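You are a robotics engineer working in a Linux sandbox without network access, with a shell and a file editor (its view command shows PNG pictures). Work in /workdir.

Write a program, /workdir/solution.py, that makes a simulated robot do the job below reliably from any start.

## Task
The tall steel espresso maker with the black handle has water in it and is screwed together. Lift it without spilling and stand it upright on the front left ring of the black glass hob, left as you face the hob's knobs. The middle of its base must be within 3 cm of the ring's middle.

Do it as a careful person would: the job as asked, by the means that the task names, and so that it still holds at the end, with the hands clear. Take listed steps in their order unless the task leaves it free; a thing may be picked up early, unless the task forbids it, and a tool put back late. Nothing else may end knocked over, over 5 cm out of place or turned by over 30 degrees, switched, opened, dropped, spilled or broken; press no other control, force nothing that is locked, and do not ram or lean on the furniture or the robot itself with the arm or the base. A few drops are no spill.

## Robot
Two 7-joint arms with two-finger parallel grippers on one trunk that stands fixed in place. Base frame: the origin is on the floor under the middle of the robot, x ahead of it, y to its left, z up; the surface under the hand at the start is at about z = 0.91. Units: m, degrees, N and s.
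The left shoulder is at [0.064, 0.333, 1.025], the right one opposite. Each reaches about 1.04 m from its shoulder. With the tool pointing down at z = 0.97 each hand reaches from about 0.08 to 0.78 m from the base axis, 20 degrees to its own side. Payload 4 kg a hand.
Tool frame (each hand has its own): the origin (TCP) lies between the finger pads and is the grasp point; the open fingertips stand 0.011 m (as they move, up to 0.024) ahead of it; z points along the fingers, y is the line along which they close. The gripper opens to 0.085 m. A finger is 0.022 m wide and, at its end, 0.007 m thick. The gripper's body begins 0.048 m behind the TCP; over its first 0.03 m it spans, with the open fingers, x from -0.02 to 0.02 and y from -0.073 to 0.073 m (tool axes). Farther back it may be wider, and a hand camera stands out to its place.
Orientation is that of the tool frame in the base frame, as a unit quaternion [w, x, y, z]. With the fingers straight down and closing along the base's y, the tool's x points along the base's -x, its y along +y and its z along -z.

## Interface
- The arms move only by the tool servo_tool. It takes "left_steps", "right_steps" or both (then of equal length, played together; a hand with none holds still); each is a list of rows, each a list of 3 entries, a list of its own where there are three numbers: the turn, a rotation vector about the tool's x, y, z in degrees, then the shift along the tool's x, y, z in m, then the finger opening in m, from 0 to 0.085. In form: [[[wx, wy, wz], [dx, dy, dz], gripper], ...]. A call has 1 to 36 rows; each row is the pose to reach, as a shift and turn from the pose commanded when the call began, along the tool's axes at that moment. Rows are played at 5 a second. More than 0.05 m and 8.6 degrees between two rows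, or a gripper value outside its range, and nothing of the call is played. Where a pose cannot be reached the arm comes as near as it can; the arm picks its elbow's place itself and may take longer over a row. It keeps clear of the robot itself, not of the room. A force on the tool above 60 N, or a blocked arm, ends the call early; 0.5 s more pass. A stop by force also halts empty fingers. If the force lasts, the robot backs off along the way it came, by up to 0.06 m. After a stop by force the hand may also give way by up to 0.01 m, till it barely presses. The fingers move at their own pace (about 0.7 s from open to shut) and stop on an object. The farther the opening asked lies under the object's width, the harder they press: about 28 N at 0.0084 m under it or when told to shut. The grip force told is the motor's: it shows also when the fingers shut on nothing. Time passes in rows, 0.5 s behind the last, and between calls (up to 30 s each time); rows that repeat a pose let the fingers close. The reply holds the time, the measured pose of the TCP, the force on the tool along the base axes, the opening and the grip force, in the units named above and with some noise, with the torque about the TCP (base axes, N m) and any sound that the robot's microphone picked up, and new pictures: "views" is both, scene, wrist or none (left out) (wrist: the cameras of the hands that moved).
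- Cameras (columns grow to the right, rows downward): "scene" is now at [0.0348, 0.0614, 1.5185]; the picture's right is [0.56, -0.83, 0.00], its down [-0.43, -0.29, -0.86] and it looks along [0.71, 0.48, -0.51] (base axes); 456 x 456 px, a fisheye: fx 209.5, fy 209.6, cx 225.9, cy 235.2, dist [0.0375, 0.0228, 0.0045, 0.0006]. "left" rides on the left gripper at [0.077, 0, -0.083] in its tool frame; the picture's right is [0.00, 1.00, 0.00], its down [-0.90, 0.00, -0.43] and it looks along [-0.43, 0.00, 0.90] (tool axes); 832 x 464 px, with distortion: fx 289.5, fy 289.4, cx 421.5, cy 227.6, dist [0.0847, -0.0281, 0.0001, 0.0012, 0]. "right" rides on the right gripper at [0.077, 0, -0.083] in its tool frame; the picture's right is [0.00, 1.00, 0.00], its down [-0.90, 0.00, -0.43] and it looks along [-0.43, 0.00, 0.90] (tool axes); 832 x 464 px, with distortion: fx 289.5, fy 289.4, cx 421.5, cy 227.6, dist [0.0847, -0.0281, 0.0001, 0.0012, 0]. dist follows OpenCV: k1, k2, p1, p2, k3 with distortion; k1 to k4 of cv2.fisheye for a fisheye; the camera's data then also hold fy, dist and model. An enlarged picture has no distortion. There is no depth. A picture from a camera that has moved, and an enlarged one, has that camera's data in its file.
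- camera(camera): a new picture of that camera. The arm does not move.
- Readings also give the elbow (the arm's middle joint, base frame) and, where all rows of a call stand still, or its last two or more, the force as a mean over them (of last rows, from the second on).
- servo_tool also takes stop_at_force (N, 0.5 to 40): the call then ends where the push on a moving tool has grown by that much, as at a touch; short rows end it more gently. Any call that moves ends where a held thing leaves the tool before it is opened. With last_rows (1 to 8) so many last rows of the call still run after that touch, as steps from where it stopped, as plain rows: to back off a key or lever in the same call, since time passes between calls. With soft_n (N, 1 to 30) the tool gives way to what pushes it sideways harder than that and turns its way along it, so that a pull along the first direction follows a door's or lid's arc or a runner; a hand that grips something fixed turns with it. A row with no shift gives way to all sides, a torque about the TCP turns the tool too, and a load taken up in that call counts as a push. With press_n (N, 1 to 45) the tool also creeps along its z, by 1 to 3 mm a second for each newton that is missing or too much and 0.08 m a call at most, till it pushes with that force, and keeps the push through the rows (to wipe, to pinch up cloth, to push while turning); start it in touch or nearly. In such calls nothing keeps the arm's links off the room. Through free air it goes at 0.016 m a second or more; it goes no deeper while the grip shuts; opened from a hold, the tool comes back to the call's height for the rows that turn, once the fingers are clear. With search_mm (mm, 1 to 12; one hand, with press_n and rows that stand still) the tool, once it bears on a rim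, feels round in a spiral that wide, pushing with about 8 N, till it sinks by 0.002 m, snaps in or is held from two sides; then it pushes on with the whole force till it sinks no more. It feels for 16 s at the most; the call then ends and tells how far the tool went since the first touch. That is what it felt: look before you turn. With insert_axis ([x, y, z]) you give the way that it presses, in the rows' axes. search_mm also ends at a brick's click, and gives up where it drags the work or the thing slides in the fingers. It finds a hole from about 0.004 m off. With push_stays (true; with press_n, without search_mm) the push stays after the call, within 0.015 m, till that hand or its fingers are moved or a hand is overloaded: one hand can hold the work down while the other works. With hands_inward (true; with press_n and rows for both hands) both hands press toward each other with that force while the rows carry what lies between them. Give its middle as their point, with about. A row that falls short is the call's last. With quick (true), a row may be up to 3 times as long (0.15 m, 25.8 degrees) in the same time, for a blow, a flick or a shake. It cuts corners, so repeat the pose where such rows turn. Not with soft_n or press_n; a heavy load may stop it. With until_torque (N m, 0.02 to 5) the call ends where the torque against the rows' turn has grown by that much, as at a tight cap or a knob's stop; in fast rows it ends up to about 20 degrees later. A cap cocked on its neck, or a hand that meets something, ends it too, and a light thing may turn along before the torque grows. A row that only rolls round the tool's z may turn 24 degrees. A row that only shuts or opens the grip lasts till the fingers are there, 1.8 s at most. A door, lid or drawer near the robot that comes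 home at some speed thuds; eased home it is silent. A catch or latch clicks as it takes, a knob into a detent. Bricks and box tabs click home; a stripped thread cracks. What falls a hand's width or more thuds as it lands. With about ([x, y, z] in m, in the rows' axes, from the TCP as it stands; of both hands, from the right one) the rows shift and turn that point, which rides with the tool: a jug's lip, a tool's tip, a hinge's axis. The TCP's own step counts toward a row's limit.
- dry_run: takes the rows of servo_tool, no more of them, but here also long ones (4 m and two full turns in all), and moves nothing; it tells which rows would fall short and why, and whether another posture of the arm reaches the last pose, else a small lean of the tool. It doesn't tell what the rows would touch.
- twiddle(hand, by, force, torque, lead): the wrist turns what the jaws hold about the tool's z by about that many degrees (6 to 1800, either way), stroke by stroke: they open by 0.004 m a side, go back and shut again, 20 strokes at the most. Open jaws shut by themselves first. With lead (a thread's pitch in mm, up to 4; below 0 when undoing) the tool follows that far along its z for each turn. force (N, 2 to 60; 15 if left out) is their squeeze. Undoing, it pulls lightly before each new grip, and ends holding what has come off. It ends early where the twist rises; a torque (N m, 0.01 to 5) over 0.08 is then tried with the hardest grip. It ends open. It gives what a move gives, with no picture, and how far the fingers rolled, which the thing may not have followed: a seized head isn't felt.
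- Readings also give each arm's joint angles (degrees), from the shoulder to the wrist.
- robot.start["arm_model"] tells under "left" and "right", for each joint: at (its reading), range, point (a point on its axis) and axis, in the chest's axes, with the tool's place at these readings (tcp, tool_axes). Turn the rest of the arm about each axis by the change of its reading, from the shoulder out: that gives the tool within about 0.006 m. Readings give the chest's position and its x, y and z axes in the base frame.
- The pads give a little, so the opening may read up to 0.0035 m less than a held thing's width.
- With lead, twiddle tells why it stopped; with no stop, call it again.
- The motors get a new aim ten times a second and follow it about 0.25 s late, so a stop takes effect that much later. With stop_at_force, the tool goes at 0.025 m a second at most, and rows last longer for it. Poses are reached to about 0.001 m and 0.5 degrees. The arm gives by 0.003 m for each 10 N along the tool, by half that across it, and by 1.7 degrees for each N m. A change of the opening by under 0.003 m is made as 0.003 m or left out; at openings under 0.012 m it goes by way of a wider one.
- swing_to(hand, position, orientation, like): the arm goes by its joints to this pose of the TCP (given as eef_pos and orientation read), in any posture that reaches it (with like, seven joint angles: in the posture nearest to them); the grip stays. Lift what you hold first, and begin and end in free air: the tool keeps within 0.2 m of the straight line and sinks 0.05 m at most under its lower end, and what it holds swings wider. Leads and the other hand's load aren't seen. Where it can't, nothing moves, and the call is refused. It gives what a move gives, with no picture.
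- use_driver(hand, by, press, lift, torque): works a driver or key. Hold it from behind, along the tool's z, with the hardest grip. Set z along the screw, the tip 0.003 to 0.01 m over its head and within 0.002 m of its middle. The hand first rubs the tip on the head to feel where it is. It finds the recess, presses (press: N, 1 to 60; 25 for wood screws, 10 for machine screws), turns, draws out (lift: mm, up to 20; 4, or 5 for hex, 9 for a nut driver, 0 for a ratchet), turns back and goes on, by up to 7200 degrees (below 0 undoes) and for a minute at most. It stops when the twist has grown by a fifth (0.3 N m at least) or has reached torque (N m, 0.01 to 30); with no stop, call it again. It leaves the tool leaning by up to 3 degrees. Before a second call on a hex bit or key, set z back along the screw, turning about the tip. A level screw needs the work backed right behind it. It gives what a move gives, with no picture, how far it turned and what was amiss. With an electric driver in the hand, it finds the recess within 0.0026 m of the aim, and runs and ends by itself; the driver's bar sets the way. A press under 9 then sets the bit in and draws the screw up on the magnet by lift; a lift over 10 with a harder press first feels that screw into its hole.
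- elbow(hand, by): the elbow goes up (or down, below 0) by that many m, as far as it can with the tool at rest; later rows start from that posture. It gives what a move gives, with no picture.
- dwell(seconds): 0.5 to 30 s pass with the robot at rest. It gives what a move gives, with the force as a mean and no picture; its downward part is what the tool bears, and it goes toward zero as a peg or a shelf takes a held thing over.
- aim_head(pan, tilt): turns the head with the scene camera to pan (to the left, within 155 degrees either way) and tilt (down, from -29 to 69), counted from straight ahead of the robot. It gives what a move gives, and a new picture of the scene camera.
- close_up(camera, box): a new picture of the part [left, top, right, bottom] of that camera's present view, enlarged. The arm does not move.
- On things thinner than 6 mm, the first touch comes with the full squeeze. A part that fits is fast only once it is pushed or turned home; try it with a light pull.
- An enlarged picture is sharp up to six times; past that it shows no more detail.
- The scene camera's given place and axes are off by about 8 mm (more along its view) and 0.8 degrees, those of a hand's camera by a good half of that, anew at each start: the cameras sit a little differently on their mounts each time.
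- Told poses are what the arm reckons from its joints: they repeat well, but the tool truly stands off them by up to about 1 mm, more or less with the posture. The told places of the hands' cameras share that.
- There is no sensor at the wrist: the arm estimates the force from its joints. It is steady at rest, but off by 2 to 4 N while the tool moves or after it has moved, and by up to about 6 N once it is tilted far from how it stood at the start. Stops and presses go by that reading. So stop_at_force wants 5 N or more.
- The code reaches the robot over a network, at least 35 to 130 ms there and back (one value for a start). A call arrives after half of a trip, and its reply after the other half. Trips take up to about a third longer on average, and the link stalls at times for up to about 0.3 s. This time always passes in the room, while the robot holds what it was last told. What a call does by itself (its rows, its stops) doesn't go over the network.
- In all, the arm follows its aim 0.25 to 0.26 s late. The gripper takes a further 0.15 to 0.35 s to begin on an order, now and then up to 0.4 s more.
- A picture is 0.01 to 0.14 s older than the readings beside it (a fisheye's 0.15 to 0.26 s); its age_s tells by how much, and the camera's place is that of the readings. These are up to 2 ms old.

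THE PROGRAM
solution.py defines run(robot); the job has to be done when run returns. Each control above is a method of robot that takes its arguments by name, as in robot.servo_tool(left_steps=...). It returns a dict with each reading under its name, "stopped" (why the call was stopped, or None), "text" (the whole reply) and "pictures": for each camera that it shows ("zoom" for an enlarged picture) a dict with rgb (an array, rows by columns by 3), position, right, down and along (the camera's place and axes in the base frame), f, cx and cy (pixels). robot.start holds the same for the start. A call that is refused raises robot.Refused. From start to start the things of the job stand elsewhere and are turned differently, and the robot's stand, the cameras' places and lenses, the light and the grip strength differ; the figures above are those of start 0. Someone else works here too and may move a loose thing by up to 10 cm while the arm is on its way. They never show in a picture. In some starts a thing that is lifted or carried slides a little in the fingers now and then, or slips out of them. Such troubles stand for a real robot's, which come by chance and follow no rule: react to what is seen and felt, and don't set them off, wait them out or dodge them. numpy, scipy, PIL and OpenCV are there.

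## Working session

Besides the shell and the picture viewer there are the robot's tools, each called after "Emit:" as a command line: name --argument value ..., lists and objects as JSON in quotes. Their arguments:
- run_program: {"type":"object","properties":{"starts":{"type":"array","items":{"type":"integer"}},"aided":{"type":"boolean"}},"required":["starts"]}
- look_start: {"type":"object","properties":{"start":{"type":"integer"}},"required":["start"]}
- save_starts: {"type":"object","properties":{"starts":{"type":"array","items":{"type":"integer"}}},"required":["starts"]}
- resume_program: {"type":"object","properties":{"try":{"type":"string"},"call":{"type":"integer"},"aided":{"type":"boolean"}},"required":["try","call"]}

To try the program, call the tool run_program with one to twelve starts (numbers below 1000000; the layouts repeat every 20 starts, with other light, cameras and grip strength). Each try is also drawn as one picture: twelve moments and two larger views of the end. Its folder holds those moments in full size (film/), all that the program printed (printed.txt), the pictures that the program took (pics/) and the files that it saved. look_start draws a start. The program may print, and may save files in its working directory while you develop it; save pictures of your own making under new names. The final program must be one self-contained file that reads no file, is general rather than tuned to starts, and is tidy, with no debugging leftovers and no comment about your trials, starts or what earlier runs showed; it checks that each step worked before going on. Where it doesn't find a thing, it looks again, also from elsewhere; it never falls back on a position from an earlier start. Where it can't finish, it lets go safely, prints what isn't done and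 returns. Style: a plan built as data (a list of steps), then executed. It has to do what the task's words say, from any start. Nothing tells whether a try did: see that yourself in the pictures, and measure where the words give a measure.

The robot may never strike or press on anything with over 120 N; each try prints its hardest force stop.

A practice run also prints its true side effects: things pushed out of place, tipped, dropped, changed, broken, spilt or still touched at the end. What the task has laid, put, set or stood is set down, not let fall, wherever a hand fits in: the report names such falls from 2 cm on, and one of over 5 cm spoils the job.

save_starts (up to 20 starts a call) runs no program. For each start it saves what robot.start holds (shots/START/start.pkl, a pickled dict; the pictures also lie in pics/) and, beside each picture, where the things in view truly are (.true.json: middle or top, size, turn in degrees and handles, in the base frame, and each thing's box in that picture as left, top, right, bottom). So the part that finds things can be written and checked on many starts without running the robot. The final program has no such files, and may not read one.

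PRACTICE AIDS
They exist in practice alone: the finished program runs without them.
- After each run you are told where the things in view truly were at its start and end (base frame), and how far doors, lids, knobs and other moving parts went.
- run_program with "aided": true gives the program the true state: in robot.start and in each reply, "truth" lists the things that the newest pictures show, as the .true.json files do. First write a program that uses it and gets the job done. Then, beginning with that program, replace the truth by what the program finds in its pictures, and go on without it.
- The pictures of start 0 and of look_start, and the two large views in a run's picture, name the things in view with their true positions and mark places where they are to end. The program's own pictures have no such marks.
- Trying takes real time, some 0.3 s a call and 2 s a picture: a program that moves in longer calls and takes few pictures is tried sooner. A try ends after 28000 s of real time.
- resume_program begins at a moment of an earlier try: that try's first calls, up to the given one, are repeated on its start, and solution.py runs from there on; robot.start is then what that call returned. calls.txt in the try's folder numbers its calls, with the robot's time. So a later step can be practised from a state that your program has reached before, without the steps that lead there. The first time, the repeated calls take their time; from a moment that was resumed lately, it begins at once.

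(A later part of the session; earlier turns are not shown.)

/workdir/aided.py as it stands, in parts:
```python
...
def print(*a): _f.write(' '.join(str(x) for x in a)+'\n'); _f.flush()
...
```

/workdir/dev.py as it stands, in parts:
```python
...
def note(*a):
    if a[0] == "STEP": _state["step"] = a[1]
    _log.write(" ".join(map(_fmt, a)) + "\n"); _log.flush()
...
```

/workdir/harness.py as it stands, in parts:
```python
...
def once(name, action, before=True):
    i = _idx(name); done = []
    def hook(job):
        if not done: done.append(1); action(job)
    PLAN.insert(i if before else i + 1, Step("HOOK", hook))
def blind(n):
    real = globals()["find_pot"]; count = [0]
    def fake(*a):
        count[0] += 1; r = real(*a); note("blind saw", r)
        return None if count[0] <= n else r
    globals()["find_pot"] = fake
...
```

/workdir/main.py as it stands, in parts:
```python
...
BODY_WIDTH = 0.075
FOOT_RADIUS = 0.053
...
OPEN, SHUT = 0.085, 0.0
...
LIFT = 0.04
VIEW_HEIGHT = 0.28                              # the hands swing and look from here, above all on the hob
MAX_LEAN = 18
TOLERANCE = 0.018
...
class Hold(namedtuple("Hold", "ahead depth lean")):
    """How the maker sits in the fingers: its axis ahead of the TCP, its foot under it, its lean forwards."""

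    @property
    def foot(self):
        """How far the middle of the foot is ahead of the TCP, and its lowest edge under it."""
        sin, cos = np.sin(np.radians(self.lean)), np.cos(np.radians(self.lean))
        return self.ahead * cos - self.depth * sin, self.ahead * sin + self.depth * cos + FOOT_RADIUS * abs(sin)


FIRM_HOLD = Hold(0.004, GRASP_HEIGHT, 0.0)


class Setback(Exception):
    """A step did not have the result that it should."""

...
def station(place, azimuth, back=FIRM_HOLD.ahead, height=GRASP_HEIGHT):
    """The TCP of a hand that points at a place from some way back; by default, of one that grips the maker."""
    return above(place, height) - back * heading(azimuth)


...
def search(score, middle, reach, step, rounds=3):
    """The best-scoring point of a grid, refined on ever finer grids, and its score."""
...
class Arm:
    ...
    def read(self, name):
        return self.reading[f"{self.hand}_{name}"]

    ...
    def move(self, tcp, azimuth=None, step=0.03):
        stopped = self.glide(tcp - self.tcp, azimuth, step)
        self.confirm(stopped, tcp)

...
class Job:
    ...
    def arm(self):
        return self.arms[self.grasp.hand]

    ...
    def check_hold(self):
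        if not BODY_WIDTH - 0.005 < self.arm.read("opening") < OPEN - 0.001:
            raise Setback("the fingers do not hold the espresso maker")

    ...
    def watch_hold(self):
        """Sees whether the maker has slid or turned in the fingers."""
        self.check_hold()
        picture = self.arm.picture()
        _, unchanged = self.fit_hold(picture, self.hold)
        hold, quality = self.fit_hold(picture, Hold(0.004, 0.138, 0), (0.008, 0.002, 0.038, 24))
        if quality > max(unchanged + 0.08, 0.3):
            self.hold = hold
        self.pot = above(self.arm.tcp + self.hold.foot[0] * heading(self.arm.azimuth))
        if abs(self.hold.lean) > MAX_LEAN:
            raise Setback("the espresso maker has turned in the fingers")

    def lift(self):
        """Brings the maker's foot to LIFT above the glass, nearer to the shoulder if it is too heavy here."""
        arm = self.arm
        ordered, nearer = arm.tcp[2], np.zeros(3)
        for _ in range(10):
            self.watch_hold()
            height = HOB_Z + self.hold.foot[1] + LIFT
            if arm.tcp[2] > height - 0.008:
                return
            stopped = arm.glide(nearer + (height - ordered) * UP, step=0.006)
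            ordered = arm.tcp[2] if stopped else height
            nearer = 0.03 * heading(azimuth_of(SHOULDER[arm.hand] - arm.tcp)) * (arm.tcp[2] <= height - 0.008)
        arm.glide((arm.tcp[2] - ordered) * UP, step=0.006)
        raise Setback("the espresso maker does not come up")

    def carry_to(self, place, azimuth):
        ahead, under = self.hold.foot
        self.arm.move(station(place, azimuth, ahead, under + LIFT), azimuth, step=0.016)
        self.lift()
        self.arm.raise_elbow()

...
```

Emit:
run_program --starts '[0,4,1,7,2]' --aided true

```text
start 0: the program ran to its end; ended at 141 s after 73 calls; force stops 0; side effects: none; picture: runs/011_start0/film.png
truly, at the start (base frame, m): espresso maker boiler middle [0.911, 0.026, 0.946], turned -94.0 degrees; front left ring top [0.745, 0.155, 0.912], turned -90.0 degrees; espresso cup middle [0.645, 0.43, 0.938], turned 150.0 degrees; espresso cup middle [0.75, 0.42, 0.938], turned 110.0 degrees; oven temperature dial middle [0.325, -0.22, 0.802], turned to 0.0 degrees (shut 0.0, open 260.0); oven mode dial middle [0.325, 0.12, 0.802], turned to 0.0 degrees (shut 0.0, open 270.0); top cutlery unit drawer middle [0.54, 0.552, 0.78], slid to 0.0 (shut 0.0, open 0.475); teaspoon middle [0.73, 0.525, 0.917], turned 5.0 degrees; saucer middle [0.68, 0.61, 0.918], turned -90.0 degrees
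truly, at the end (base frame, m): espresso maker boiler middle [0.742, 0.157, 0.946], turned -95.0 degrees; front left ring top [0.745, 0.155, 0.912], turned -90.0 degrees; espresso maker lid middle [0.741, 0.149, 1.08], turned to -0.0 degrees (shut 0.0, open 108.0); espresso maker top middle [0.741, 0.148, 1.024], turned -95.0 degrees; trivet middle [0.7, -0.54, 0.919], turned -90.0 degrees; espresso cup middle [0.645, 0.43, 0.938], turned 150.0 degrees; espresso cup middle [0.75, 0.42, 0.938], turned 110.0 degrees; spoon middle [0.71, -0.68, 0.919], turned -5.0 degrees; swing-top jar lid middle [0.973, 0.3, 1.019], turned to 192.0 degrees (shut 0.0, open 192.0); sponge middle [0.66, -0.78, 0.926]
truly, parts that move: oven temperature dial turns from 0 (shut) to 260 (open) degrees: 0 at the start, 0 to 0 on the way, 0 at the end; oven mode dial turns from 0 (shut) to 270 (open) degrees: 0 at the start, 0 to 0 on the way, 0 at the end; top cutlery unit drawer slides from 0 (shut) to 475 (open) mm: 0 at the start, 0 to 0 on the way, 0 at the end; espresso maker lid turns from 0 (shut) to 108 (open) degrees: -0 at the start, -0 to -0 on the way, -0 at the end; swing-top jar lid turns from 0 (shut) to 192 (open) degrees: 192 at the start, 192 to 192 on the way, 192 at the end; swing-top jar clasp turns from 0 (shut) to 75 (open) degrees: 33 at the start, 33 to 33 on the way, 33 at the end; rear left ring knob turns from 0 (shut) to 285 (open) degrees: 0 at the start, 0 to 0 on the way, 0 at the end; timer dial turns from 0 (shut) to 300 (open) degrees: 0 at the start, 0 to 0 on the way, 0 at the end
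--- relocated
The espresso maker stands on the front left ring, 4 mm off its middle.

start 4: the program ran to its end; ended at 88 s after 44 calls; force stops 0; side effects: none; picture: runs/011_start4/film.png
truly, at the start (base frame, m): espresso maker boiler middle [0.861, -0.23, 0.946], turned -94.0 degrees; front left ring top [0.695, 0.155, 0.912], turned -90.0 degrees; oven temperature dial middle [0.275, -0.22, 0.802], turned to 0.0 degrees (shut 0.0, open 260.0); oven mode dial middle [0.275, 0.12, 0.802], turned to 0.0 degrees (shut 0.0, open 270.0); espresso cup middle [0.595, 0.43, 0.938], turned 150.0 degrees; espresso cup middle [0.7, 0.42, 0.938], turned 110.0 degrees; espresso maker lid middle [0.86, -0.238, 1.08], turned to -0.0 degrees (shut 0.0, open 108.0); espresso maker top middle [0.86, -0.239, 1.024], turned -94.0 degrees
truly, at the end (base frame, m): espresso maker boiler middle [0.696, 0.161, 0.946], turned -71.0 degrees; front left ring top [0.695, 0.155, 0.912], turned -90.0 degrees; espresso maker lid middle [0.698, 0.154, 1.08], turned to -0.0 degrees (shut 0.0, open 108.0); espresso maker top middle [0.698, 0.153, 1.024], turned -71.0 degrees; espresso cup middle [0.595, 0.43, 0.938], turned 150.0 degrees; espresso cup middle [0.7, 0.42, 0.938], turned 110.0 degrees; teaspoon middle [0.68, 0.525, 0.917], turned 5.0 degrees; saucer middle [0.63, 0.61, 0.918], turned -90.0 degrees; sugar bowl lid middle [0.835, 0.495, 0.986], turned -90.0 degrees; sugar bowl middle [0.835, 0.495, 0.942], turned -90.0 degrees; mug middle [0.81, 0.64, 0.957], turned -140.0 degrees; saucer middle [0.65, 0.75, 0.918], turned -90.0 degrees; top cutlery unit drawer middle [0.49, 0.552, 0.78], slid to 0.0 (shut 0.0, open 0.475); swing-top jar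 lid middle [0.923, 0.045, 1.019], turned to 192.0 degrees (shut 0.0, open 192.0)
truly, parts that move: oven temperature dial turns from 0 (shut) to 260 (open) degrees: 0 at the start, 0 to 0 on the way, 0 at the end; oven mode dial turns from 0 (shut) to 270 (open) degrees: 0 at the start, 0 to 0 on the way, 0 at the end; espresso maker lid turns from 0 (shut) to 108 (open) degrees: -0 at the start, -0 to -0 on the way, -0 at the end; top cutlery unit drawer slides from 0 (shut) to 475 (open) mm: 0 at the start, 0 to 0 on the way, 0 at the end; swing-top jar lid turns from 0 (shut) to 192 (open) degrees: 192 at the start, 192 to 192 on the way, 192 at the end; swing-top jar clasp turns from 0 (shut) to 75 (open) degrees: 33 at the start, 33 to 33 on the way, 33 at the end; timer start key slides from 0 (shut) to 2 (open) mm: -0 at the start, -0 to -0 on the way, -0 at the end; rear right ring knob turns from 0 (shut) to 285 (open) degrees: 0 at the start, 0 to 0 on the way, 0 at the end
The espresso maker stands on the front left ring, 7 mm off its middle.

start 1: the program ran to its end; ended at 84 s after 41 calls; force stops 0; side effects: none; picture: runs/011_start1/film.png
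truly, at the start (base frame, m): espresso maker boiler middle [0.872, -0.171, 0.946], turned -94.0 degrees; front left ring top [0.745, 0.105, 0.912], turned -90.0 degrees; oven mode dial middle [0.325, 0.07, 0.802], turned to 0.0 degrees (shut 0.0, open 270.0); oven temperature dial middle [0.325, -0.27, 0.802], turned to 0.0 degrees (shut 0.0, open 260.0)
truly, at the end (base frame, m): espresso maker boiler middle [0.741, 0.103, 0.946], turned -90.0 degrees; front left ring top [0.745, 0.105, 0.912], turned -90.0 degrees; espresso maker lid middle [0.741, 0.095, 1.08], turned to -0.0 degrees (shut 0.0, open 108.0); espresso maker top middle [0.741, 0.094, 1.024], turned -90.0 degrees; espresso cup middle [0.645, 0.38, 0.938], turned 150.0 degrees; espresso cup middle [0.75, 0.37, 0.938], turned 110.0 degrees; saucer middle [0.68, 0.56, 0.918], turned -90.0 degrees; teaspoon middle [0.73, 0.475, 0.917], turned 5.0 degrees; sugar bowl lid middle [0.885, 0.445, 0.986], turned -90.0 degrees; swing-top jar lid middle [0.934, 0.104, 1.019], turned to 192.0 degrees (shut 0.0, open 192.0); saucer middle [0.7, 0.7, 0.918], turned -90.0 degrees; sugar bowl middle [0.885, 0.445, 0.942], turned -90.0 degrees; mug middle [0.86, 0.59, 0.957], turned -140.0 degrees; top cutlery unit drawer middle [0.54, 0.502, 0.78], slid to 0.0 (shut 0.0, open 0.475)
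truly, parts that move: oven mode dial turns from 0 (shut) to 270 (open) degrees: 0 at the start, 0 to 0 on the way, 0 at the end; oven temperature dial turns from 0 (shut) to 260 (open) degrees: 0 at the start, 0 to 0 on the way, 0 at the end; top cutlery unit drawer slides from 0 (shut) to 475 (open) mm: 0 at the start, 0 to 0 on the way, 0 at the end; espresso maker lid turns from 0 (shut) to 108 (open) degrees: -0 at the start, -0 to -0 on the way, -0 at the end; swing-top jar lid turns from 0 (shut) to 192 (open) degrees: 192 at the start, 192 to 192 on the way, 192 at the end; swing-top jar clasp turns from 0 (shut) to 75 (open) degrees: 33 at the start, 33 to 33 on the way, 33 at the end; timer start key slides from 0 (shut) to 2 (open) mm: -0 at the start, -0 to -0 on the way, -0 at the end; timer dial turns from 0 (shut) to 300 (open) degrees: 0 at the start, 0 to 0 on the way, 0 at the end
The espresso maker stands on the front left ring, 5 mm off its middle.

start 7: the program ran to its end; ended at 93 s after 45 calls; force stops 0; side effects: none; picture: runs/011_start7/film.png
truly, at the start (base frame, m): espresso maker boiler middle [0.778, -0.171, 0.946], turned -94.0 degrees; front left ring top [0.695, 0.105, 0.912], turned -90.0 degrees; oven temperature dial middle [0.275, -0.27, 0.802], turned to 0.0 degrees (shut 0.0, open 260.0); espresso maker lid middle [0.777, -0.179, 1.08], turned to -0.0 degrees (shut 0.0, open 108.0); espresso maker top middle [0.777, -0.18, 1.024], turned -94.0 degrees; oven mode dial middle [0.275, 0.07, 0.802], turned to 0.0 degrees (shut 0.0, open 270.0); espresso cup middle [0.595, 0.38, 0.938], turned 150.0 degrees
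truly, at the end (base frame, m): espresso maker boiler middle [0.692, 0.108, 0.946], turned -94.0 degrees; front left ring top [0.695, 0.105, 0.912], turned -90.0 degrees; espresso maker lid middle [0.692, 0.1, 1.08], turned to -0.0 degrees (shut 0.0, open 108.0); espresso maker top middle [0.692, 0.099, 1.024], turned -94.0 degrees; espresso cup middle [0.595, 0.38, 0.938], turned 150.0 degrees; espresso cup middle [0.7, 0.37, 0.938], turned 110.0 degrees; teaspoon middle [0.68, 0.475, 0.917], turned 5.0 degrees; saucer middle [0.63, 0.56, 0.918], turned -90.0 degrees; sugar bowl lid middle [0.835, 0.445, 0.986], turned -90.0 degrees; sugar bowl middle [0.835, 0.445, 0.942], turned -90.0 degrees; swing-top jar lid middle [0.841, 0.104, 1.019], turned to 192.0 degrees (shut 0.0, open 192.0); mug middle [0.81, 0.59, 0.957], turned -140.0 degrees; saucer middle [0.65, 0.7, 0.918], turned -90.0 degrees; top cutlery unit drawer middle [0.49, 0.502, 0.78], slid to 0.0 (shut 0.0, open 0.475); swing-top coffee jar middle [0.877, -0.003, 0.977], turned -71.0 degrees
truly, parts that move: oven temperature dial turns from 0 (shut) to 260 (open) degrees: 0 at the start, 0 to 0 on the way, 0 at the end; espresso maker lid turns from 0 (shut) to 108 (open) degrees: -0 at the start, -0 to -0 on the way, -0 at the end; oven mode dial turns from 0 (shut) to 270 (open) degrees: 0 at the start, 0 to 0 on the way, 0 at the end; top cutlery unit drawer slides from 0 (shut) to 475 (open) mm: 0 at the start, 0 to 0 on the way, 0 at the end; swing-top jar lid turns from 0 (shut) to 192 (open) degrees: 192 at the start, 192 to 192 on the way, 192 at the end; swing-top jar clasp turns from 0 (shut) to 75 (open) degrees: 33 at the start, 33 to 33 on the way, 33 at the end; timer start key slides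 from 0 (shut) to 2 (open) mm: -0 at the start, -0 to -0 on the way, -0 at the end; timer dial turns from 0 (shut) to 300 (open) degrees: 0 at the start, 0 to 0 on the way, 0 at the end
The espresso maker stands on the front left ring, 5 mm off its middle.

start 2: the program crashed; ended at 25 s after 6 calls; force stops 0; side effects: none; picture: runs/011_start2/film.png
truly, at the start (base frame, m): espresso maker boiler middle [0.861, 0.019, 0.946], turned -94.0 degrees; front left ring top [0.695, 0.155, 0.912], turned -90.0 degrees; espresso cup middle [0.595, 0.43, 0.938], turned 150.0 degrees; oven temperature dial middle [0.275, -0.22, 0.802], turned to 0.0 degrees (shut 0.0, open 260.0); oven mode dial middle [0.275, 0.12, 0.802], turned to 0.0 degrees (shut 0.0, open 270.0); espresso cup middle [0.7, 0.42, 0.938], turned 110.0 degrees; espresso maker lid middle [0.86, 0.011, 1.08], turned to -0.0 degrees (shut 0.0, open 108.0); espresso maker top middle [0.86, 0.01, 1.024], turned -94.0 degrees
truly, at the end (base frame, m): espresso maker boiler middle [0.861, 0.019, 0.946], turned -94.0 degrees; front left ring top [0.695, 0.155, 0.912], turned -90.0 degrees; espresso cup middle [0.595, 0.43, 0.938], turned 150.0 degrees; espresso cup middle [0.7, 0.42, 0.938], turned 110.0 degrees; trivet middle [0.65, -0.54, 0.919], turned -90.0 degrees; teaspoon middle [0.68, 0.525, 0.917], turned 5.0 degrees; saucer middle [0.63, 0.61, 0.918], turned -90.0 degrees; sugar bowl lid middle [0.835, 0.495, 0.986], turned -90.0 degrees; sugar bowl middle [0.835, 0.495, 0.942], turned -90.0 degrees; spoon middle [0.66, -0.68, 0.919], turned -5.0 degrees; mug middle [0.81, 0.64, 0.957], turned -140.0 degrees; swing-top jar lid middle [0.923, 0.294, 1.019], turned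 to 192.0 degrees (shut 0.0, open 192.0); saucer middle [0.65, 0.75, 0.918], turned -90.0 degrees; sponge middle [0.61, -0.78, 0.926]; top cutlery unit drawer middle [0.49, 0.552, 0.78], slid to 0.0 (shut 0.0, open 0.475)
truly, parts that move: oven temperature dial turns from 0 (shut) to 260 (open) degrees: 0 at the start, 0 to 0 on the way, 0 at the end; oven mode dial turns from 0 (shut) to 270 (open) degrees: 0 at the start, 0 to 0 on the way, 0 at the end; espresso maker lid turns from 0 (shut) to 108 (open) degrees: -0 at the start, -0 to -0 on the way, -0 at the end; swing-top jar lid turns from 0 (shut) to 192 (open) degrees: 192 at the start, 192 to 192 on the way, 192 at the end; top cutlery unit drawer slides from 0 (shut) to 475 (open) mm: 0 at the start, 0 to 0 on the way, 0 at the end
Traceback (most recent call last):
  File "solution.py", line 767, in run
    _run(spy)
    ~~~~^^^^^
  File "solution.py", line 730, in run
    if execute(job, PLAN):
       ~~~~~~~^^^^^^^^^^^
  File "solution.py", line 719, in execute
    step.action(job, *step.arguments)
    ~~~~~~~~~~~^^^^^^^^^^^^^^^^^^^^^^
  File "solution.py", line 524, in survey
    self.pot = find_pot(picture, *HOB_AREA, least=0.58)
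               ~~~~~~~~^^^^^^^^^^^^^^^^^^^^^^^^^^^^^^^^
TypeError: blind.<locals>.fake() got an unexpected keyword argument 'least'
```

```bash
cd /workdir && sed -i 's/def fake(\*a):/def fake(*a, **k):/; s/r = real(\*a);/r = real(*a, **k);/' harness.py; cat > sl.py <<'E'
import sys,re
for d in sys.argv[2:]:
    L=open(f'runs/{d}/log.txt').read().split('\n'); i=max(k for k,l in enumerate(L) if sys.argv[1] in l); print('==',d); prev=None
    for l in L[i:]:
        if l.startswith(('obstacle','offset','ring')): continue
        if l.startswith('hold'):
            if prev is None: prev=l.split()[-1]; continue
            print('   ',l,'was',prev); prev=None; continue
        if 'pic' in l:
            m=re.search(r'\[\((.*)\)\]',l); print('      truth',m.group(1) if m else '',end=''); continue
        l=re.sub(r'\] \[[-\d, ]+\] el \S+',']',l); l=re.sub(r'F \[\S+ \S+ (\S+)\]',r'Fz \1',l); print(l.replace('servo_tool','')[:120])
E
python3 sl.py 'STEP lift' 011_start4 011_start1 011_start7; python3 sl.py 'STEP carry' 011_start0
```

```text
== 011_start4
STEP lift
      truth [0.861, -0.23, 0.946], -94.0, 0    hold [0.005, 0.1054, -0.6] 0.68 was 0.68
     53.80 right [0.8574, -0.2307, 1.0548] Fz -9.6 op=0.0756 20.30  
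      truth [0.861, -0.23, 0.985], -94.0, 0    hold [0.004, 0.1054, 0.0] 0.56 was 0.56
STEP HOOK
     57.20 right [0.8577, -0.2301, 1.056] Fz -1.0 op=0.0775 21.10  
     58.10 right [0.8577, -0.23, 1.056] Fz -0.5 op=0.0775 20.10  
STEP carry to the ring
     60.10 right [0.7833, -0.2007, 1.0559] Fz 0.6 op=0.0775 20.20  
      truth [0.787, -0.199, 0.946], -92.0, 0    hold [0.0032, 0.1446, -0.3] 0.52 was 0.06
     62.90 right [0.7831, -0.2002, 1.0963] Fz -9.7 op=0.0775 20.10  
      truth [0.787, -0.198, 0.987], -93.0, 1    hold [0.0036, 0.1446, 0.6] 0.46 was 0.46
     65.60 right [0.7619, -0.1106, 1.0961] Fz -9.4 op=0.0775 20.20  
      truth [0.765, -0.109, 0.986], -88.0, 0    hold [0.003, 0.1444, 0.0] 0.63 was 0.63
     68.10 right [0.7382, -0.0211, 1.0967] Fz -11.0 op=0.0775 20.20  
      truth [0.741, -0.019, 0.987], -82.0, 1    hold [0.0026, 0.1442, 0.0] 0.63 was 0.63
     70.60 right [0.7168, 0.0688, 1.098] Fz -8.6 op=0.0775 20.00  
      truth [0.719, 0.071, 0.988], -78.0, 1    hold [0.0034, 0.145, 0.9] 0.56 was 0.55
     73.10 right [0.6937, 0.157, 1.0961] Fz -9.7 op=0.0775 20.30  
      truth [0.696, 0.159, 0.986], -72.0, 1    hold [0.0028, 0.1442, 0.6] 0.46 was 0.48
STEP set down
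     78.30 right [0.6937, 0.1574, 1.0559] Fz -3.8 op=0.0775 20.50 stopped in row 20 (right hand): the force on the tool 
STEP let go
     80.70 right [0.6937, 0.1574, 1.0558] Fz -2.0 op=0.0853 0.10  
     83.50 right [0.6937, 0.1576, 1.0161] Fz -1.0 op=0.0853 0.00  
STEP withdraw
     85.60 right [0.6041, 0.1728, 1.0164] Fz -2.2 op=0.0853 0.00  
     87.80 right [0.5357, 0.185, 1.1926] Fz -2.8 op=0.0853 0.10  
STEP check the result
      truth [0.696, 0.161, 0.946], -71.0, 0pot [0.6977, 0.1582] 0.83

== 011_start1
STEP lift
      truth [0.872, -0.171, 0.946], -94.0, 0    hold [0.0048, 0.106, 0.6] 0.64 was 0.64
     53.30 right [0.8688, -0.1696, 1.0547] Fz -10.7 op=0.0752 40.50  
      truth [0.872, -0.171, 0.984], -94.0, 0    hold [0.005, 0.106, 0.6] 0.60 was 0.60
STEP HOOK
     58.40 right [0.7982, -0.1439, 1.0536] Fz -3.9 op=0.0828 37.10  
     59.40 right [0.7982, -0.1439, 1.0536] Fz -3.8 op=0.0828 37.60  
STEP carry to the ring
     60.50 right [0.7934, -0.1441, 1.056] Fz -10.5 op=0.0824 37.40  
      truth [0.786, -0.166, 0.958], -98.0, 13    hold [0.0114, 0.101, 6.0] 0.22 was 0.24
     63.10 right [0.7745, -0.0605, 1.0565] Fz -10.8 op=0.0824 36.90  
      truth [0.768, -0.082, 0.959], -97.0, 13    hold [0.0148, 0.1, 3.9] 0.33 was 0.28
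     65.80 right [0.758, 0.0226, 1.0562] Fz -11.0 op=0.0824 37.10  
      truth [0.752, 0.001, 0.959], -95.0, 13    hold [0.0054, 0.1064, 7.8] 0.31 was 0.28
     69.10 right [0.7412, 0.1066, 1.0568] Fz -11.3 op=0.0824 36.90  
      truth [0.736, 0.085, 0.959], -93.0, 13    hold [0.0088, 0.106, 7.5] 0.34 was 0.29
STEP set down
     71.90 right [0.7416, 0.1052, 1.0505] Fz -5.5 op=0.0815 33.60 stopped in row 8 (right hand): the force on the tool c
     73.80 right [0.7413, 0.1057, 1.0501] Fz -3.7 op=0.0808 39.60 stopped in row 7 (right hand): the force on the tool c
STEP let go
     76.30 right [0.7409, 0.1061, 1.0488] Fz -6.9 op=0.0851 0.10  
     79.60 right [0.7409, 0.1065, 1.0164] Fz -3.4 op=0.0851 0.00  
STEP withdraw
     81.80 right [0.6533, 0.1299, 1.0165] Fz -3.4 op=0.0851 0.00  
     84.00 right [0.5858, 0.149, 1.1919] Fz -2.7 op=0.0851 0.00  
STEP check the result
      truth [0.741, 0.103, 0.946], -90.0, 0pot [0.741, 0.1026] 0.86

== 011_start7
STEP lift
      truth [0.778, -0.171, 0.946], -94.0, 0    hold [0.0054, 0.1064, -0.6] 0.68 was 0.68
     55.30 right [0.7751, -0.1687, 1.0552] Fz -9.8 op=0.0756 43.50  
      truth [0.779, -0.171, 0.984], -94.0, 0    hold [0.0046, 0.1066, 0.0] 0.60 was 0.60
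STEP HOOK
     59.00 right [0.7746, -0.1684, 1.0539] Fz -2.3 op=0.0821 38.30  
     60.00 right [0.7746, -0.1685, 1.0537] Fz -2.5 op=0.0821 38.20  
      truth [0.771, -0.188, 0.957], -97.0, 11    hold [0.0148, 0.138, 0.0] 0.32 was 0.15
     62.90 right [0.7742, -0.1685, 1.0914] Fz -10.3 op=0.0821 38.70  
      truth [0.77, -0.189, 0.994], -97.0, 11    hold [0.013, 0.137, 3.9] 0.26 was 0.31
     66.00 right [0.7742, -0.168, 1.0901] Fz -0.9 op=0.0813 38.20  
     67.20 right [0.7743, -0.1681, 1.0899] Fz -0.9 op=0.0813 37.80  
STEP carry to the ring
     69.00 right [0.6978, -0.1439, 1.0901] Fz -2.8 op=0.0813 38.10  
      truth [0.696, -0.165, 0.993], -101.0, 11    hold [0.0126, 0.1014, 9.0] 0.26 was 0.29
     71.70 right [0.6935, -0.0586, 1.089] Fz -0.7 op=0.0813 37.60  
      truth [0.693, -0.08, 0.992], -98.0, 11    hold [0.0122, 0.1388, -2.7] 0.19 was 0.25
     74.30 right [0.6859, 0.0269, 1.0897] Fz -1.1 op=0.0813 38.20  
      truth [0.686, 0.006, 0.993], -94.0, 11    hold [0.0144, 0.1078, 13.5] 0.33 was 0.28
     77.00 right [0.6833, 0.1129, 1.0898] Fz -1.3 op=0.0813 38.90  
      truth [0.685, 0.091, 0.993], -91.0, 11    hold [0.0142, 0.1018, 9.6] 0.25 was 0.28
STEP set down
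     83.80 right [0.6829, 0.1126, 1.0384] Fz 0.6 op=0.0756 38.80 stopped in row 28 (right hand): the force on the tool c
STEP let go
     85.90 right [0.683, 0.1126, 1.0385] Fz -0.2 op=0.0853 0.00  
     87.90 right [0.6829, 0.1125, 1.015] Fz 1.6 op=0.0853 0.00  
STEP withdraw
     90.10 right [0.5963, 0.1366, 1.0156] Fz -0.1 op=0.0853 0.10  
     92.30 right [0.5286, 0.1552, 1.1926] Fz -1.1 op=0.0853 0.10  
STEP check the result
      truth [0.692, 0.108, 0.946], -94.0, 0pot [0.6959, 0.1081] 0.89

== 011_start0
STEP carry to the ring
     122.20 left [0.8209, 0.0831, 1.0568] Fz -7.3 op=0.0756 27.80  
      truth [0.835, 0.076, 0.988], -94.0, 9    hold [0.0056, 0.104, -8.4] 0.57 was 0.25
     124.50 left [0.7688, 0.1266, 1.0608] Fz -5.8 op=0.0756 27.40  
      truth [0.783, 0.12, 0.992], -95.0, 9    hold [0.0064, 0.1044, -9.0] 0.56 was 0.56
     127.40 left [0.7299, 0.1629, 1.0611] Fz -6.2 op=0.0756 27.80  
      truth [0.744, 0.156, 0.992], -95.0, 9    hold [0.007, 0.1046, -9.0] 0.55 was 0.54
STEP set down
     133.70 left [0.7299, 0.1631, 1.0199] Fz -0.9 op=0.0756 28.00 stopped in row 26 (left hand): the force on the tool c
STEP let go
     136.20 left [0.7299, 0.1631, 1.0198] Fz 1.8 op=0.0848 0.10  
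STEP withdraw
     138.40 left [0.6477, 0.2011, 1.0203] Fz 1.0 op=0.0848 0.20  
     141.30 left [0.5849, 0.2303, 1.1912] Fz 1.7 op=0.0848 0.10  
STEP check the result
      truth [0.742, 0.157, 0.946], -95.0, 0pot [0.744, 0.157] 0.92
```

```bash
cd /workdir && python3 - <<'E'
s=open('main.py').read()
s=s.replace('''        if not BODY_WIDTH - 0.005 < self.arm.read("opening") < OPEN - 0.001:
            raise Setback("the fingers do not hold the espresso maker")''','''        if abs(self.arm.read("opening") - BODY_WIDTH) > 0.005:
            raise Setback("the fingers do not hold the espresso maker squarely round its body")''')
open('main.py','w').write(s)
E
cat >> harness.py <<'E'
def blindring(n):
    real = globals()["find_front_left_ring"]; count = [0]
    def fake(*a, **k):
        count[0] += 1; r = real(*a, **k); note("blindring saw", r)
        return None if count[0] <= n else r
    globals()["find_front_left_ring"] = fake
E
cat > tests.py <<'E'
TESTS = {
 1: lambda spy: once("carry to the ring", leave),
 7: lambda spy: once("set down", twice),
 2: lambda spy: (blind(3), blindring(3)),
 19: lambda spy: (blindring(1), once("carry to the ring", drop)),
}
E
cat main.py dev.py harness.py tests.py > solution.py; python3 -m py_compile solution.py
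```

```text
(no output)
```

Emit:
run_program --starts '[1,7,2,19]' --aided true

```text
start 1: the program ran to its end; ended at 137 s after 67 calls; force stops 0; side effects: none; picture: runs/012_start1/film.png
truly, at the start (base frame, m): espresso maker boiler middle [0.872, -0.171, 0.946], turned -94.0 degrees; front left ring top [0.745, 0.105, 0.912], turned -90.0 degrees; oven mode dial middle [0.325, 0.07, 0.802], turned to 0.0 degrees (shut 0.0, open 270.0); oven temperature dial middle [0.325, -0.27, 0.802], turned to 0.0 degrees (shut 0.0, open 260.0)
truly, at the end (base frame, m): espresso maker boiler middle [0.746, 0.105, 0.946], turned -88.0 degrees; front left ring top [0.745, 0.105, 0.912], turned -90.0 degrees; espresso maker lid middle [0.747, 0.097, 1.08], turned to -0.0 degrees (shut 0.0, open 108.0); espresso maker top middle [0.747, 0.096, 1.024], turned -88.0 degrees; espresso cup middle [0.645, 0.38, 0.938], turned 150.0 degrees; espresso cup middle [0.75, 0.37, 0.938], turned 110.0 degrees; saucer middle [0.68, 0.56, 0.918], turned -90.0 degrees; teaspoon middle [0.73, 0.475, 0.917], turned 5.0 degrees; sugar bowl lid middle [0.885, 0.445, 0.986], turned -90.0 degrees; swing-top jar lid middle [0.934, 0.104, 1.019], turned to 192.0 degrees (shut 0.0, open 192.0); saucer middle [0.7, 0.7, 0.918], turned -90.0 degrees; sugar bowl middle [0.885, 0.445, 0.942], turned -90.0 degrees; mug middle [0.86, 0.59, 0.957], turned -140.0 degrees; top cutlery unit drawer middle [0.54, 0.502, 0.78], slid to 0.0 (shut 0.0, open 0.475)
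truly, parts that move: oven mode dial turns from 0 (shut) to 270 (open) degrees: 0 at the start, 0 to 0 on the way, 0 at the end; oven temperature dial turns from 0 (shut) to 260 (open) degrees: 0 at the start, 0 to 0 on the way, 0 at the end; top cutlery unit drawer slides from 0 (shut) to 475 (open) mm: 0 at the start, 0 to 0 on the way, 0 at the end; espresso maker lid turns from 0 (shut) to 108 (open) degrees: -0 at the start, -0 to -0 on the way, -0 at the end; swing-top jar lid turns from 0 (shut) to 192 (open) degrees: 192 at the start, 192 to 192 on the way, 192 at the end; swing-top jar clasp turns from 0 (shut) to 75 (open) degrees: 33 at the start, 33 to 33 on the way, 33 at the end; timer start key slides from 0 (shut) to 2 (open) mm: -0 at the start, -0 to -0 on the way, -0 at the end; timer dial turns from 0 (shut) to 300 (open) degrees: 0 at the start, 0 to 0 on the way, 0 at the end
Step 'carry to the ring' failed: the fingers do not hold the espresso maker squarely round its body
The espresso maker stands on the front left ring, 2 mm off its middle.

start 7: the program ran to its end; ended at 148 s after 70 calls; force stops 0; side effects: none; picture: runs/012_start7/film.png
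truly, at the start (base frame, m): espresso maker boiler middle [0.778, -0.171, 0.946], turned -94.0 degrees; front left ring top [0.695, 0.105, 0.912], turned -90.0 degrees; oven temperature dial middle [0.275, -0.27, 0.802], turned to 0.0 degrees (shut 0.0, open 260.0); espresso maker lid middle [0.777, -0.179, 1.08], turned to -0.0 degrees (shut 0.0, open 108.0); espresso maker top middle [0.777, -0.18, 1.024], turned -94.0 degrees; oven mode dial middle [0.275, 0.07, 0.802], turned to 0.0 degrees (shut 0.0, open 270.0); espresso cup middle [0.595, 0.38, 0.938], turned 150.0 degrees
truly, at the end (base frame, m): espresso maker boiler middle [0.701, 0.106, 0.946], turned -83.0 degrees; espresso maker lid middle [0.702, 0.098, 1.08], turned to -0.0 degrees (shut 0.0, open 108.0); espresso maker top middle [0.702, 0.097, 1.024], turned -83.0 degrees; espresso cup middle [0.595, 0.38, 0.938], turned 150.0 degrees; espresso cup middle [0.7, 0.37, 0.938], turned 110.0 degrees; trivet middle [0.65, -0.59, 0.919], turned -90.0 degrees; swing-top jar lid middle [0.841, 0.104, 1.019], turned to 192.0 degrees (shut 0.0, open 192.0); teaspoon middle [0.68, 0.475, 0.917], turned 5.0 degrees; sugar bowl lid middle [0.835, 0.445, 0.986], turned -90.0 degrees; spoon middle [0.66, -0.73, 0.919], turned -5.0 degrees; sugar bowl middle [0.835, 0.445, 0.942], turned -90.0 degrees; swing-top coffee jar middle [0.877, -0.003, 0.977], turned -71.0 degrees; saucer middle [0.63, 0.56, 0.918], turned -90.0 degrees
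truly, parts that move: oven temperature dial turns from 0 (shut) to 260 (open) degrees: 0 at the start, 0 to 0 on the way, 0 at the end; espresso maker lid turns from 0 (shut) to 108 (open) degrees: -0 at the start, -0 to -0 on the way, -0 at the end; oven mode dial turns from 0 (shut) to 270 (open) degrees: 0 at the start, 0 to 0 on the way, 0 at the end; top cutlery unit drawer slides from 0 (shut) to 475 (open) mm: 0 at the start, 0 to 0 on the way, 0 at the end; swing-top jar lid turns from 0 (shut) to 192 (open) degrees: 192 at the start, 192 to 192 on the way, 192 at the end; swing-top jar clasp turns from 0 (shut) to 75 (open) degrees: 33 at the start, 33 to 33 on the way, 33 at the end; timer start key slides from 0 (shut) to 2 (open) mm: -0 at the start, -0 to -0 on the way, -0 at the end; timer dial turns from 0 (shut) to 300 (open) degrees: 0 at the start, 0 to 0 on the way, 0 at the end
Step 'HOOK' failed: the fingers do not hold the espresso maker squarely round its body
The espresso maker stands on the front left ring, 5 mm off its middle.

start 2: the program ran to its end; ended at 127 s after 48 calls; force stops 0; side effects: none; picture: runs/012_start2/film.png
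truly, at the start (base frame, m): espresso maker boiler middle [0.861, 0.019, 0.946], turned -94.0 degrees; front left ring top [0.695, 0.155, 0.912], turned -90.0 degrees; espresso cup middle [0.595, 0.43, 0.938], turned 150.0 degrees; oven temperature dial middle [0.275, -0.22, 0.802], turned to 0.0 degrees (shut 0.0, open 260.0); oven mode dial middle [0.275, 0.12, 0.802], turned to 0.0 degrees (shut 0.0, open 270.0); espresso cup middle [0.7, 0.42, 0.938], turned 110.0 degrees; espresso maker lid middle [0.86, 0.011, 1.08], turned to -0.0 degrees (shut 0.0, open 108.0); espresso maker top middle [0.86, 0.01, 1.024], turned -94.0 degrees
truly, at the end (base frame, m): espresso maker boiler middle [0.712, 0.147, 0.946], turned -91.0 degrees; front left ring top [0.695, 0.155, 0.912], turned -90.0 degrees; espresso maker lid middle [0.712, 0.14, 1.08], turned to -0.0 degrees (shut 0.0, open 108.0); espresso maker top middle [0.712, 0.139, 1.024], turned -91.0 degrees; trivet middle [0.65, -0.54, 0.919], turned -90.0 degrees; espresso cup middle [0.595, 0.43, 0.938], turned 150.0 degrees; espresso cup middle [0.7, 0.42, 0.938], turned 110.0 degrees; spoon middle [0.66, -0.68, 0.919], turned -5.0 degrees; swing-top jar lid middle [0.923, 0.294, 1.019], turned to 192.0 degrees (shut 0.0, open 192.0); teaspoon middle [0.68, 0.525, 0.917], turned 5.0 degrees; sugar bowl lid middle [0.835, 0.495, 0.986], turned -90.0 degrees; sponge middle [0.61, -0.78, 0.926]; sugar bowl middle [0.835, 0.495, 0.942], turned -90.0 degrees; swing-top coffee jar middle [0.959, 0.187, 0.977], turned -71.0 degrees
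truly, parts that move: oven temperature dial turns from 0 (shut) to 260 (open) degrees: 0 at the start, 0 to 0 on the way, 0 at the end; oven mode dial turns from 0 (shut) to 270 (open) degrees: 0 at the start, 0 to 0 on the way, 0 at the end; espresso maker lid turns from 0 (shut) to 108 (open) degrees: -0 at the start, -0 to -0 on the way, -0 at the end; swing-top jar lid turns from 0 (shut) to 192 (open) degrees: 192 at the start, 192 to 192 on the way, 192 at the end; top cutlery unit drawer slides from 0 (shut) to 475 (open) mm: 0 at the start, 0 to 0 on the way, 0 at the end; swing-top jar clasp turns from 0 (shut) to 75 (open) degrees: 33 at the start, 33 to 33 on the way, 33 at the end; rear left ring knob turns from 0 (shut) to 285 (open) degrees: 0 at the start, 0 to 0 on the way, 0 at the end; timer dial turns from 0 (shut) to 300 (open) degrees: 0 at the start, 0 to 0 on the way, 0 at the end
The espresso maker stands on the front left ring, 17 mm off its middle.

start 19: the program ran to its end; ended at 109 s after 43 calls; force stops 0; side effects: none; picture: runs/012_start19/film.png
truly, at the start (base frame, m): espresso maker boiler middle [0.861, 0.069, 0.946], turned -94.0 degrees; front left ring top [0.695, 0.205, 0.912], turned -90.0 degrees; espresso cup middle [0.595, 0.48, 0.938], turned 150.0 degrees; espresso cup middle [0.7, 0.47, 0.938], turned 110.0 degrees; oven mode dial middle [0.275, 0.17, 0.802], turned to 0.0 degrees (shut 0.0, open 270.0); oven temperature dial middle [0.275, -0.17, 0.802], turned to 0.0 degrees (shut 0.0, open 260.0); teaspoon middle [0.68, 0.575, 0.917], turned 5.0 degrees; top cutlery unit drawer middle [0.49, 0.602, 0.78], slid to 0.0 (shut 0.0, open 0.475); saucer middle [0.63, 0.66, 0.918],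 turned -90.0 degrees
truly, at the end (base frame, m): espresso maker boiler middle [0.697, 0.205, 0.946], turned -94.0 degrees; front left ring top [0.695, 0.205, 0.912], turned -90.0 degrees; espresso maker lid middle [0.696, 0.198, 1.08], turned to -0.0 degrees (shut 0.0, open 108.0); espresso maker top middle [0.696, 0.197, 1.024], turned -94.0 degrees; trivet middle [0.65, -0.49, 0.919], turned -90.0 degrees; espresso cup middle [0.595, 0.48, 0.938], turned 150.0 degrees; espresso cup middle [0.7, 0.47, 0.938], turned 110.0 degrees; spoon middle [0.66, -0.63, 0.919], turned -5.0 degrees; sponge middle [0.61, -0.73, 0.926]; swing-top jar lid middle [0.923, 0.343, 1.019], turned to 192.0 degrees (shut 0.0, open 192.0); teaspoon middle [0.68, 0.575, 0.917], turned 5.0 degrees; sugar bowl lid middle [0.835, 0.545, 0.986], turned -90.0 degrees; milk pan middle [0.86, -0.72, 0.959], turned -80.0 degrees; sugar bowl middle [0.835, 0.545, 0.942], turned -90.0 degrees
truly, parts that move: oven mode dial turns from 0 (shut) to 270 (open) degrees: 0 at the start, 0 to 0 on the way, 0 at the end; oven temperature dial turns from 0 (shut) to 260 (open) degrees: 0 at the start, 0 to 0 on the way, 0 at the end; top cutlery unit drawer slides from 0 (shut) to 475 (open) mm: 0 at the start, 0 to 0 on the way, 0 at the end; swing-top jar lid turns from 0 (shut) to 192 (open) degrees: 192 at the start, 192 to 192 on the way, 192 at the end; espresso maker lid turns from 0 (shut) to 108 (open) degrees: -0 at the start, -0 to -0 on the way, -0 at the end; swing-top jar clasp turns from 0 (shut) to 75 (open) degrees: 33 at the start, 33 to 33 on the way, 33 at the end; rear left ring knob turns from 0 (shut) to 285 (open) degrees: 0 at the start, 0 to 0 on the way, 0 at the end; timer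 dial turns from 0 (shut) to 300 (open) degrees: 0 at the start, 0 to 0 on the way, 0 at the end
The espresso maker stands on the front left ring, 2 mm off its middle.
```

```bash
cd /workdir && grep -h 'blind' runs/012_start2/log.txt runs/012_start19/log.txt; grep -h 'STEP measure' -A5 runs/012_start2/log.txt | cut -c1-150; grep cost runs/012_start2/log.txt; sed -n '/STEP reach round/,$p' runs/012_start2/log.txt | grep -v '^offset' | cut -c1-150
```

```text
blind saw [0.8583, 0.0231, 0.912]
blindring saw [0.6947, 0.1588, 0.912]
blind saw [0.8625, 0.0204, 0.912]
blindring saw [0.697, 0.1545, 0.912]
blind saw [0.8606, 0.0167, 0.912]
blindring saw [0.6983, 0.1535, 0.912]
blind saw [0.8572, 0.0234, 0.912]
blindring saw [0.694, 0.1582, 0.912]
blind saw [0.8609, 0.0185, 0.912]
blind saw [0.8609, 0.0185, 0.912]
blind saw [0.8611, 0.0183, 0.912]
blind saw [0.8613, 0.0189, 0.912]
blind saw [0.8613, 0.0181, 0.912]
blind saw [0.712, 0.145, 0.912]
blindring saw [0.7222, 0.2013, 0.912]
blindring saw [0.6952, 0.202, 0.912]
STEP measure the ring
    swing_to 75.60 left [0.5041, 0.158, 1.1921] [42, -2, -9, 134, -67, -56, 43] el 1.44 F [0.9, -3.9, -0.6] op=0.0851 0.00  
    pic 6 left [([0.861, 0.019, 0.946], -94.0, 0)]
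ring [0.6977, 0.1545] 0.93
STEP face the espresso maker
    swing_to 83.00 left [0.6972, 0.1351, 1.1916] [5, 19, 3, 108, 54, -42, -42] el 1.42 F [-0.7, -4.4, 0.1] op=0.0851 0.10  
cost Grasp(hand='left', azimuth=-35, swivel=0) 1.85 Grasp(hand='left', azimuth=-35, swivel=10) 0.80
STEP reach round the body
    servo_tool 94.00 left [0.8575, 0.0209, 1.0157] [15, 53, 3, 81, 34, -41, -26] el 1.28 F [-0.7, -4.6, -0.6] op=0.0851 0.00  
    pic 12 left [([0.861, 0.019, 0.946], -94.0, 0)]
hold [0.0054, 0.103, 0.0] 0.71
STEP grip
    servo_tool 96.40 left [0.8578, 0.0207, 1.0156] [15, 53, 3, 81, 34, -42, -26] el 1.28 F [-0.6, -4.2, -0.1] op=0.0744 24.20  
STEP lift
    pic 13 left [([0.861, 0.019, 0.946], -94.0, 0)]
hold [0.0042, 0.103, 0.0] 0.72
hold [0.0042, 0.103, 0.0] 0.72
    servo_tool 99.90 left [0.858, 0.0209, 1.058] [15, 49, 2, 80, 37, -38, -29] el 1.30 F [-0.5, -5.1, -3.2] op=0.0763 22.90  
    pic 14 left [([0.859, 0.023, 0.947], -91.0, 1)]
hold [-0.004, 0.11, 3.0] 0.13
hold [0.0018, 0.1436, -0.3] 0.66
    servo_tool 102.60 left [0.8584, 0.0206, 1.0954] [14, 46, 0, 78, 41, -33, -34] el 1.32 F [-1.6, -3.8, -8.3] op=0.0792 23.00  
    pic 15 left [([0.851, 0.036, 0.982], -91.0, 8)]
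hold [0.0032, 0.145, 0.6] 0.38
hold [-0.0004, 0.1466, 6.9] 0.58
    servo_tool 105.10 left [0.8582, 0.0207, 1.1038] [14, 46, 0, 78, 43, -32, -34] el 1.32 F [-1.3, -4.5, -8.4] op=0.0792 23.00  
    pic 16 left [([0.851, 0.036, 0.991], -91.0, 8)]
hold [-0.0004, 0.146, 6.9] 0.53
hold [-0.0006, 0.146, 6.9] 0.53
STEP carry to the ring
    servo_tool 107.50 left [0.7933, 0.0685, 1.1043] [11, 38, 2, 94, 41, -42, -31] el 1.36 F [0.4, -5.5, -7.3] op=0.0792 23.40  
    pic 17 left [([0.786, 0.083, 0.991], -92.0, 8)]
hold [0.0, 0.1466, 6.3] 0.57
hold [-0.0006, 0.1464, 6.9] 0.57
    servo_tool 109.60 left [0.7532, 0.1061, 1.1039] [8, 33, 2, 104, 41, -47, -28] el 1.38 F [0.2, -4.2, -8.0] op=0.0792 23.20  
    pic 18 left [([0.746, 0.12, 0.991], -91.0, 7)]
hold [-0.0008, 0.147, 6.9] 0.55
hold [0.0, 0.1468, 6.0] 0.54
    servo_tool 111.90 left [0.7129, 0.1438, 1.1043] [3, 29, 3, 112, 45, -53, -28] el 1.39 F [-0.9, -5.1, -5.9] op=0.0792 23.20  
    pic 19 left [([0.706, 0.158, 0.991], -92.0, 7)]
hold [0.0, 0.1466, 6.3] 0.52
hold [0.0, 0.1466, 6.0] 0.52
STEP set down
    servo_tool 116.80 left [0.713, 0.1439, 1.0616] [3, 34, 3, 114, 41, -58, -22] el 1.37 F [-0.9, -3.0, -4.7] op=0.0772 18.40 stopped in row 19 (left 
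STEP let go
    servo_tool 118.80 left [0.713, 0.1442, 1.0614] [3, 34, 3, 114, 41, -58, -21] el 1.37 F [-1.5, -2.6, -1.7] op=0.0851 0.10  
    servo_tool 122.70 left [0.7126, 0.1441, 1.016] [3, 40, 3, 115, 38, -63, -16] el 1.35 F [-1.1, -3.6, 0.6] op=0.0851 0.00  
STEP withdraw
    servo_tool 124.60 left [0.6394, 0.1963, 1.016] [-4, 36, 4, 129, 45, -73, -12] el 1.36 F [-1.0, -4.5, 0.2] op=0.0851 0.20  
    servo_tool 126.90 left [0.5821, 0.2368, 1.1921] [-11, 6, 7, 125, 69, -58, -45] el 1.44 F [-0.8, -3.5, 0.8] op=0.0851 0.00  
STEP check the result
    pic 20 left [([0.712, 0.147, 0.946], -91.0, 0)]
pot [0.712, 0.145] 0.88
blind saw [0.712, 0.145, 0.912]
ring [0.6964, 0.1515] 0.38
```

```bash
cd /workdir && python3 - <<'E'
s=open('main.py').read()
i=s.index("    @property\n    def foot(self):"); j=s.index("FIRM_HOLD = Hold(")
s=s[:i]+'''    @property
    def stand(self):
        """How far ahead of the TCP it comes to stand: set down, it rights itself between fingers and foot."""
        return self.ahead - 0.5 * self.depth * np.sin(np.radians(self.lean))

    @property
    def hang(self):
        """How far its lowest edge is under the TCP."""
        return self.depth * np.cos(np.radians(self.lean)) + FOOT_RADIUS * abs(np.sin(np.radians(self.lean)))


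'''+s[j:]
s=s.replace("self.hold.foot[0]","self.hold.stand").replace("self.hold.foot[1]","self.hold.hang")
s=s.replace('''        ahead, under = self.hold.foot
        self.arm.move(station(place, azimuth, ahead, under + LIFT), azimuth, step=0.016)''','''        self.arm.move(station(place, azimuth, self.hold.stand, self.hold.hang + LIFT), azimuth, step=0.016)''')
s=s.replace("MAX_LEAN = 18","MAX_LEAN = 13")
assert ".foot" not in s
open('main.py','w').write(s)
E
cat > sumlog.py <<'E'
import sys,re,glob
for d in sorted(sum([glob.glob('runs/'+a) for a in sys.argv[1:]],[])):
    L=open(d+'/log.txt').read().split('\n')
    pots=[l.split()[-1] for l in L if l.startswith('pot')]; rings=[l.split()[-1] for l in L if l.startswith('ring')]
    g=[re.sub(r"Grasp\(hand='(.)\w+', azimuth=(-?\d+), swivel=(-?\d+)\)",r'\1\2/\3',l[5:]).split()[0] for l in L if l.startswith('cost')]
    op=[int(float(x)*1e4) for x in re.findall(r'op=(0\.0[0-7]\d+|0\.08[0-3]\d) ',' '.join(L))]
    H=[(eval(l[5:l.rindex(']')+1]),float(l.split()[-1])) for l in L if l.startswith('hold')]
    st=[l.split('] ')[-1][:110] for l in L if re.search(r'stopped|blocked|left the|sound|heard',l) and 'changed by' not in l]
    print(d[5:],'pot>=',min(pots),'ring>=',min(rings[:3]),g,'op',op and (min(op),max(op)),'q',H and H[0][1],'depth',H and max(h[0][1] for h in H),'lean',H and max(abs(h[0][2]) for h in H),st or '')
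E
cat main.py dev.py > solution.py; python3 -m py_compile solution.py
```

```text
(no output)
```

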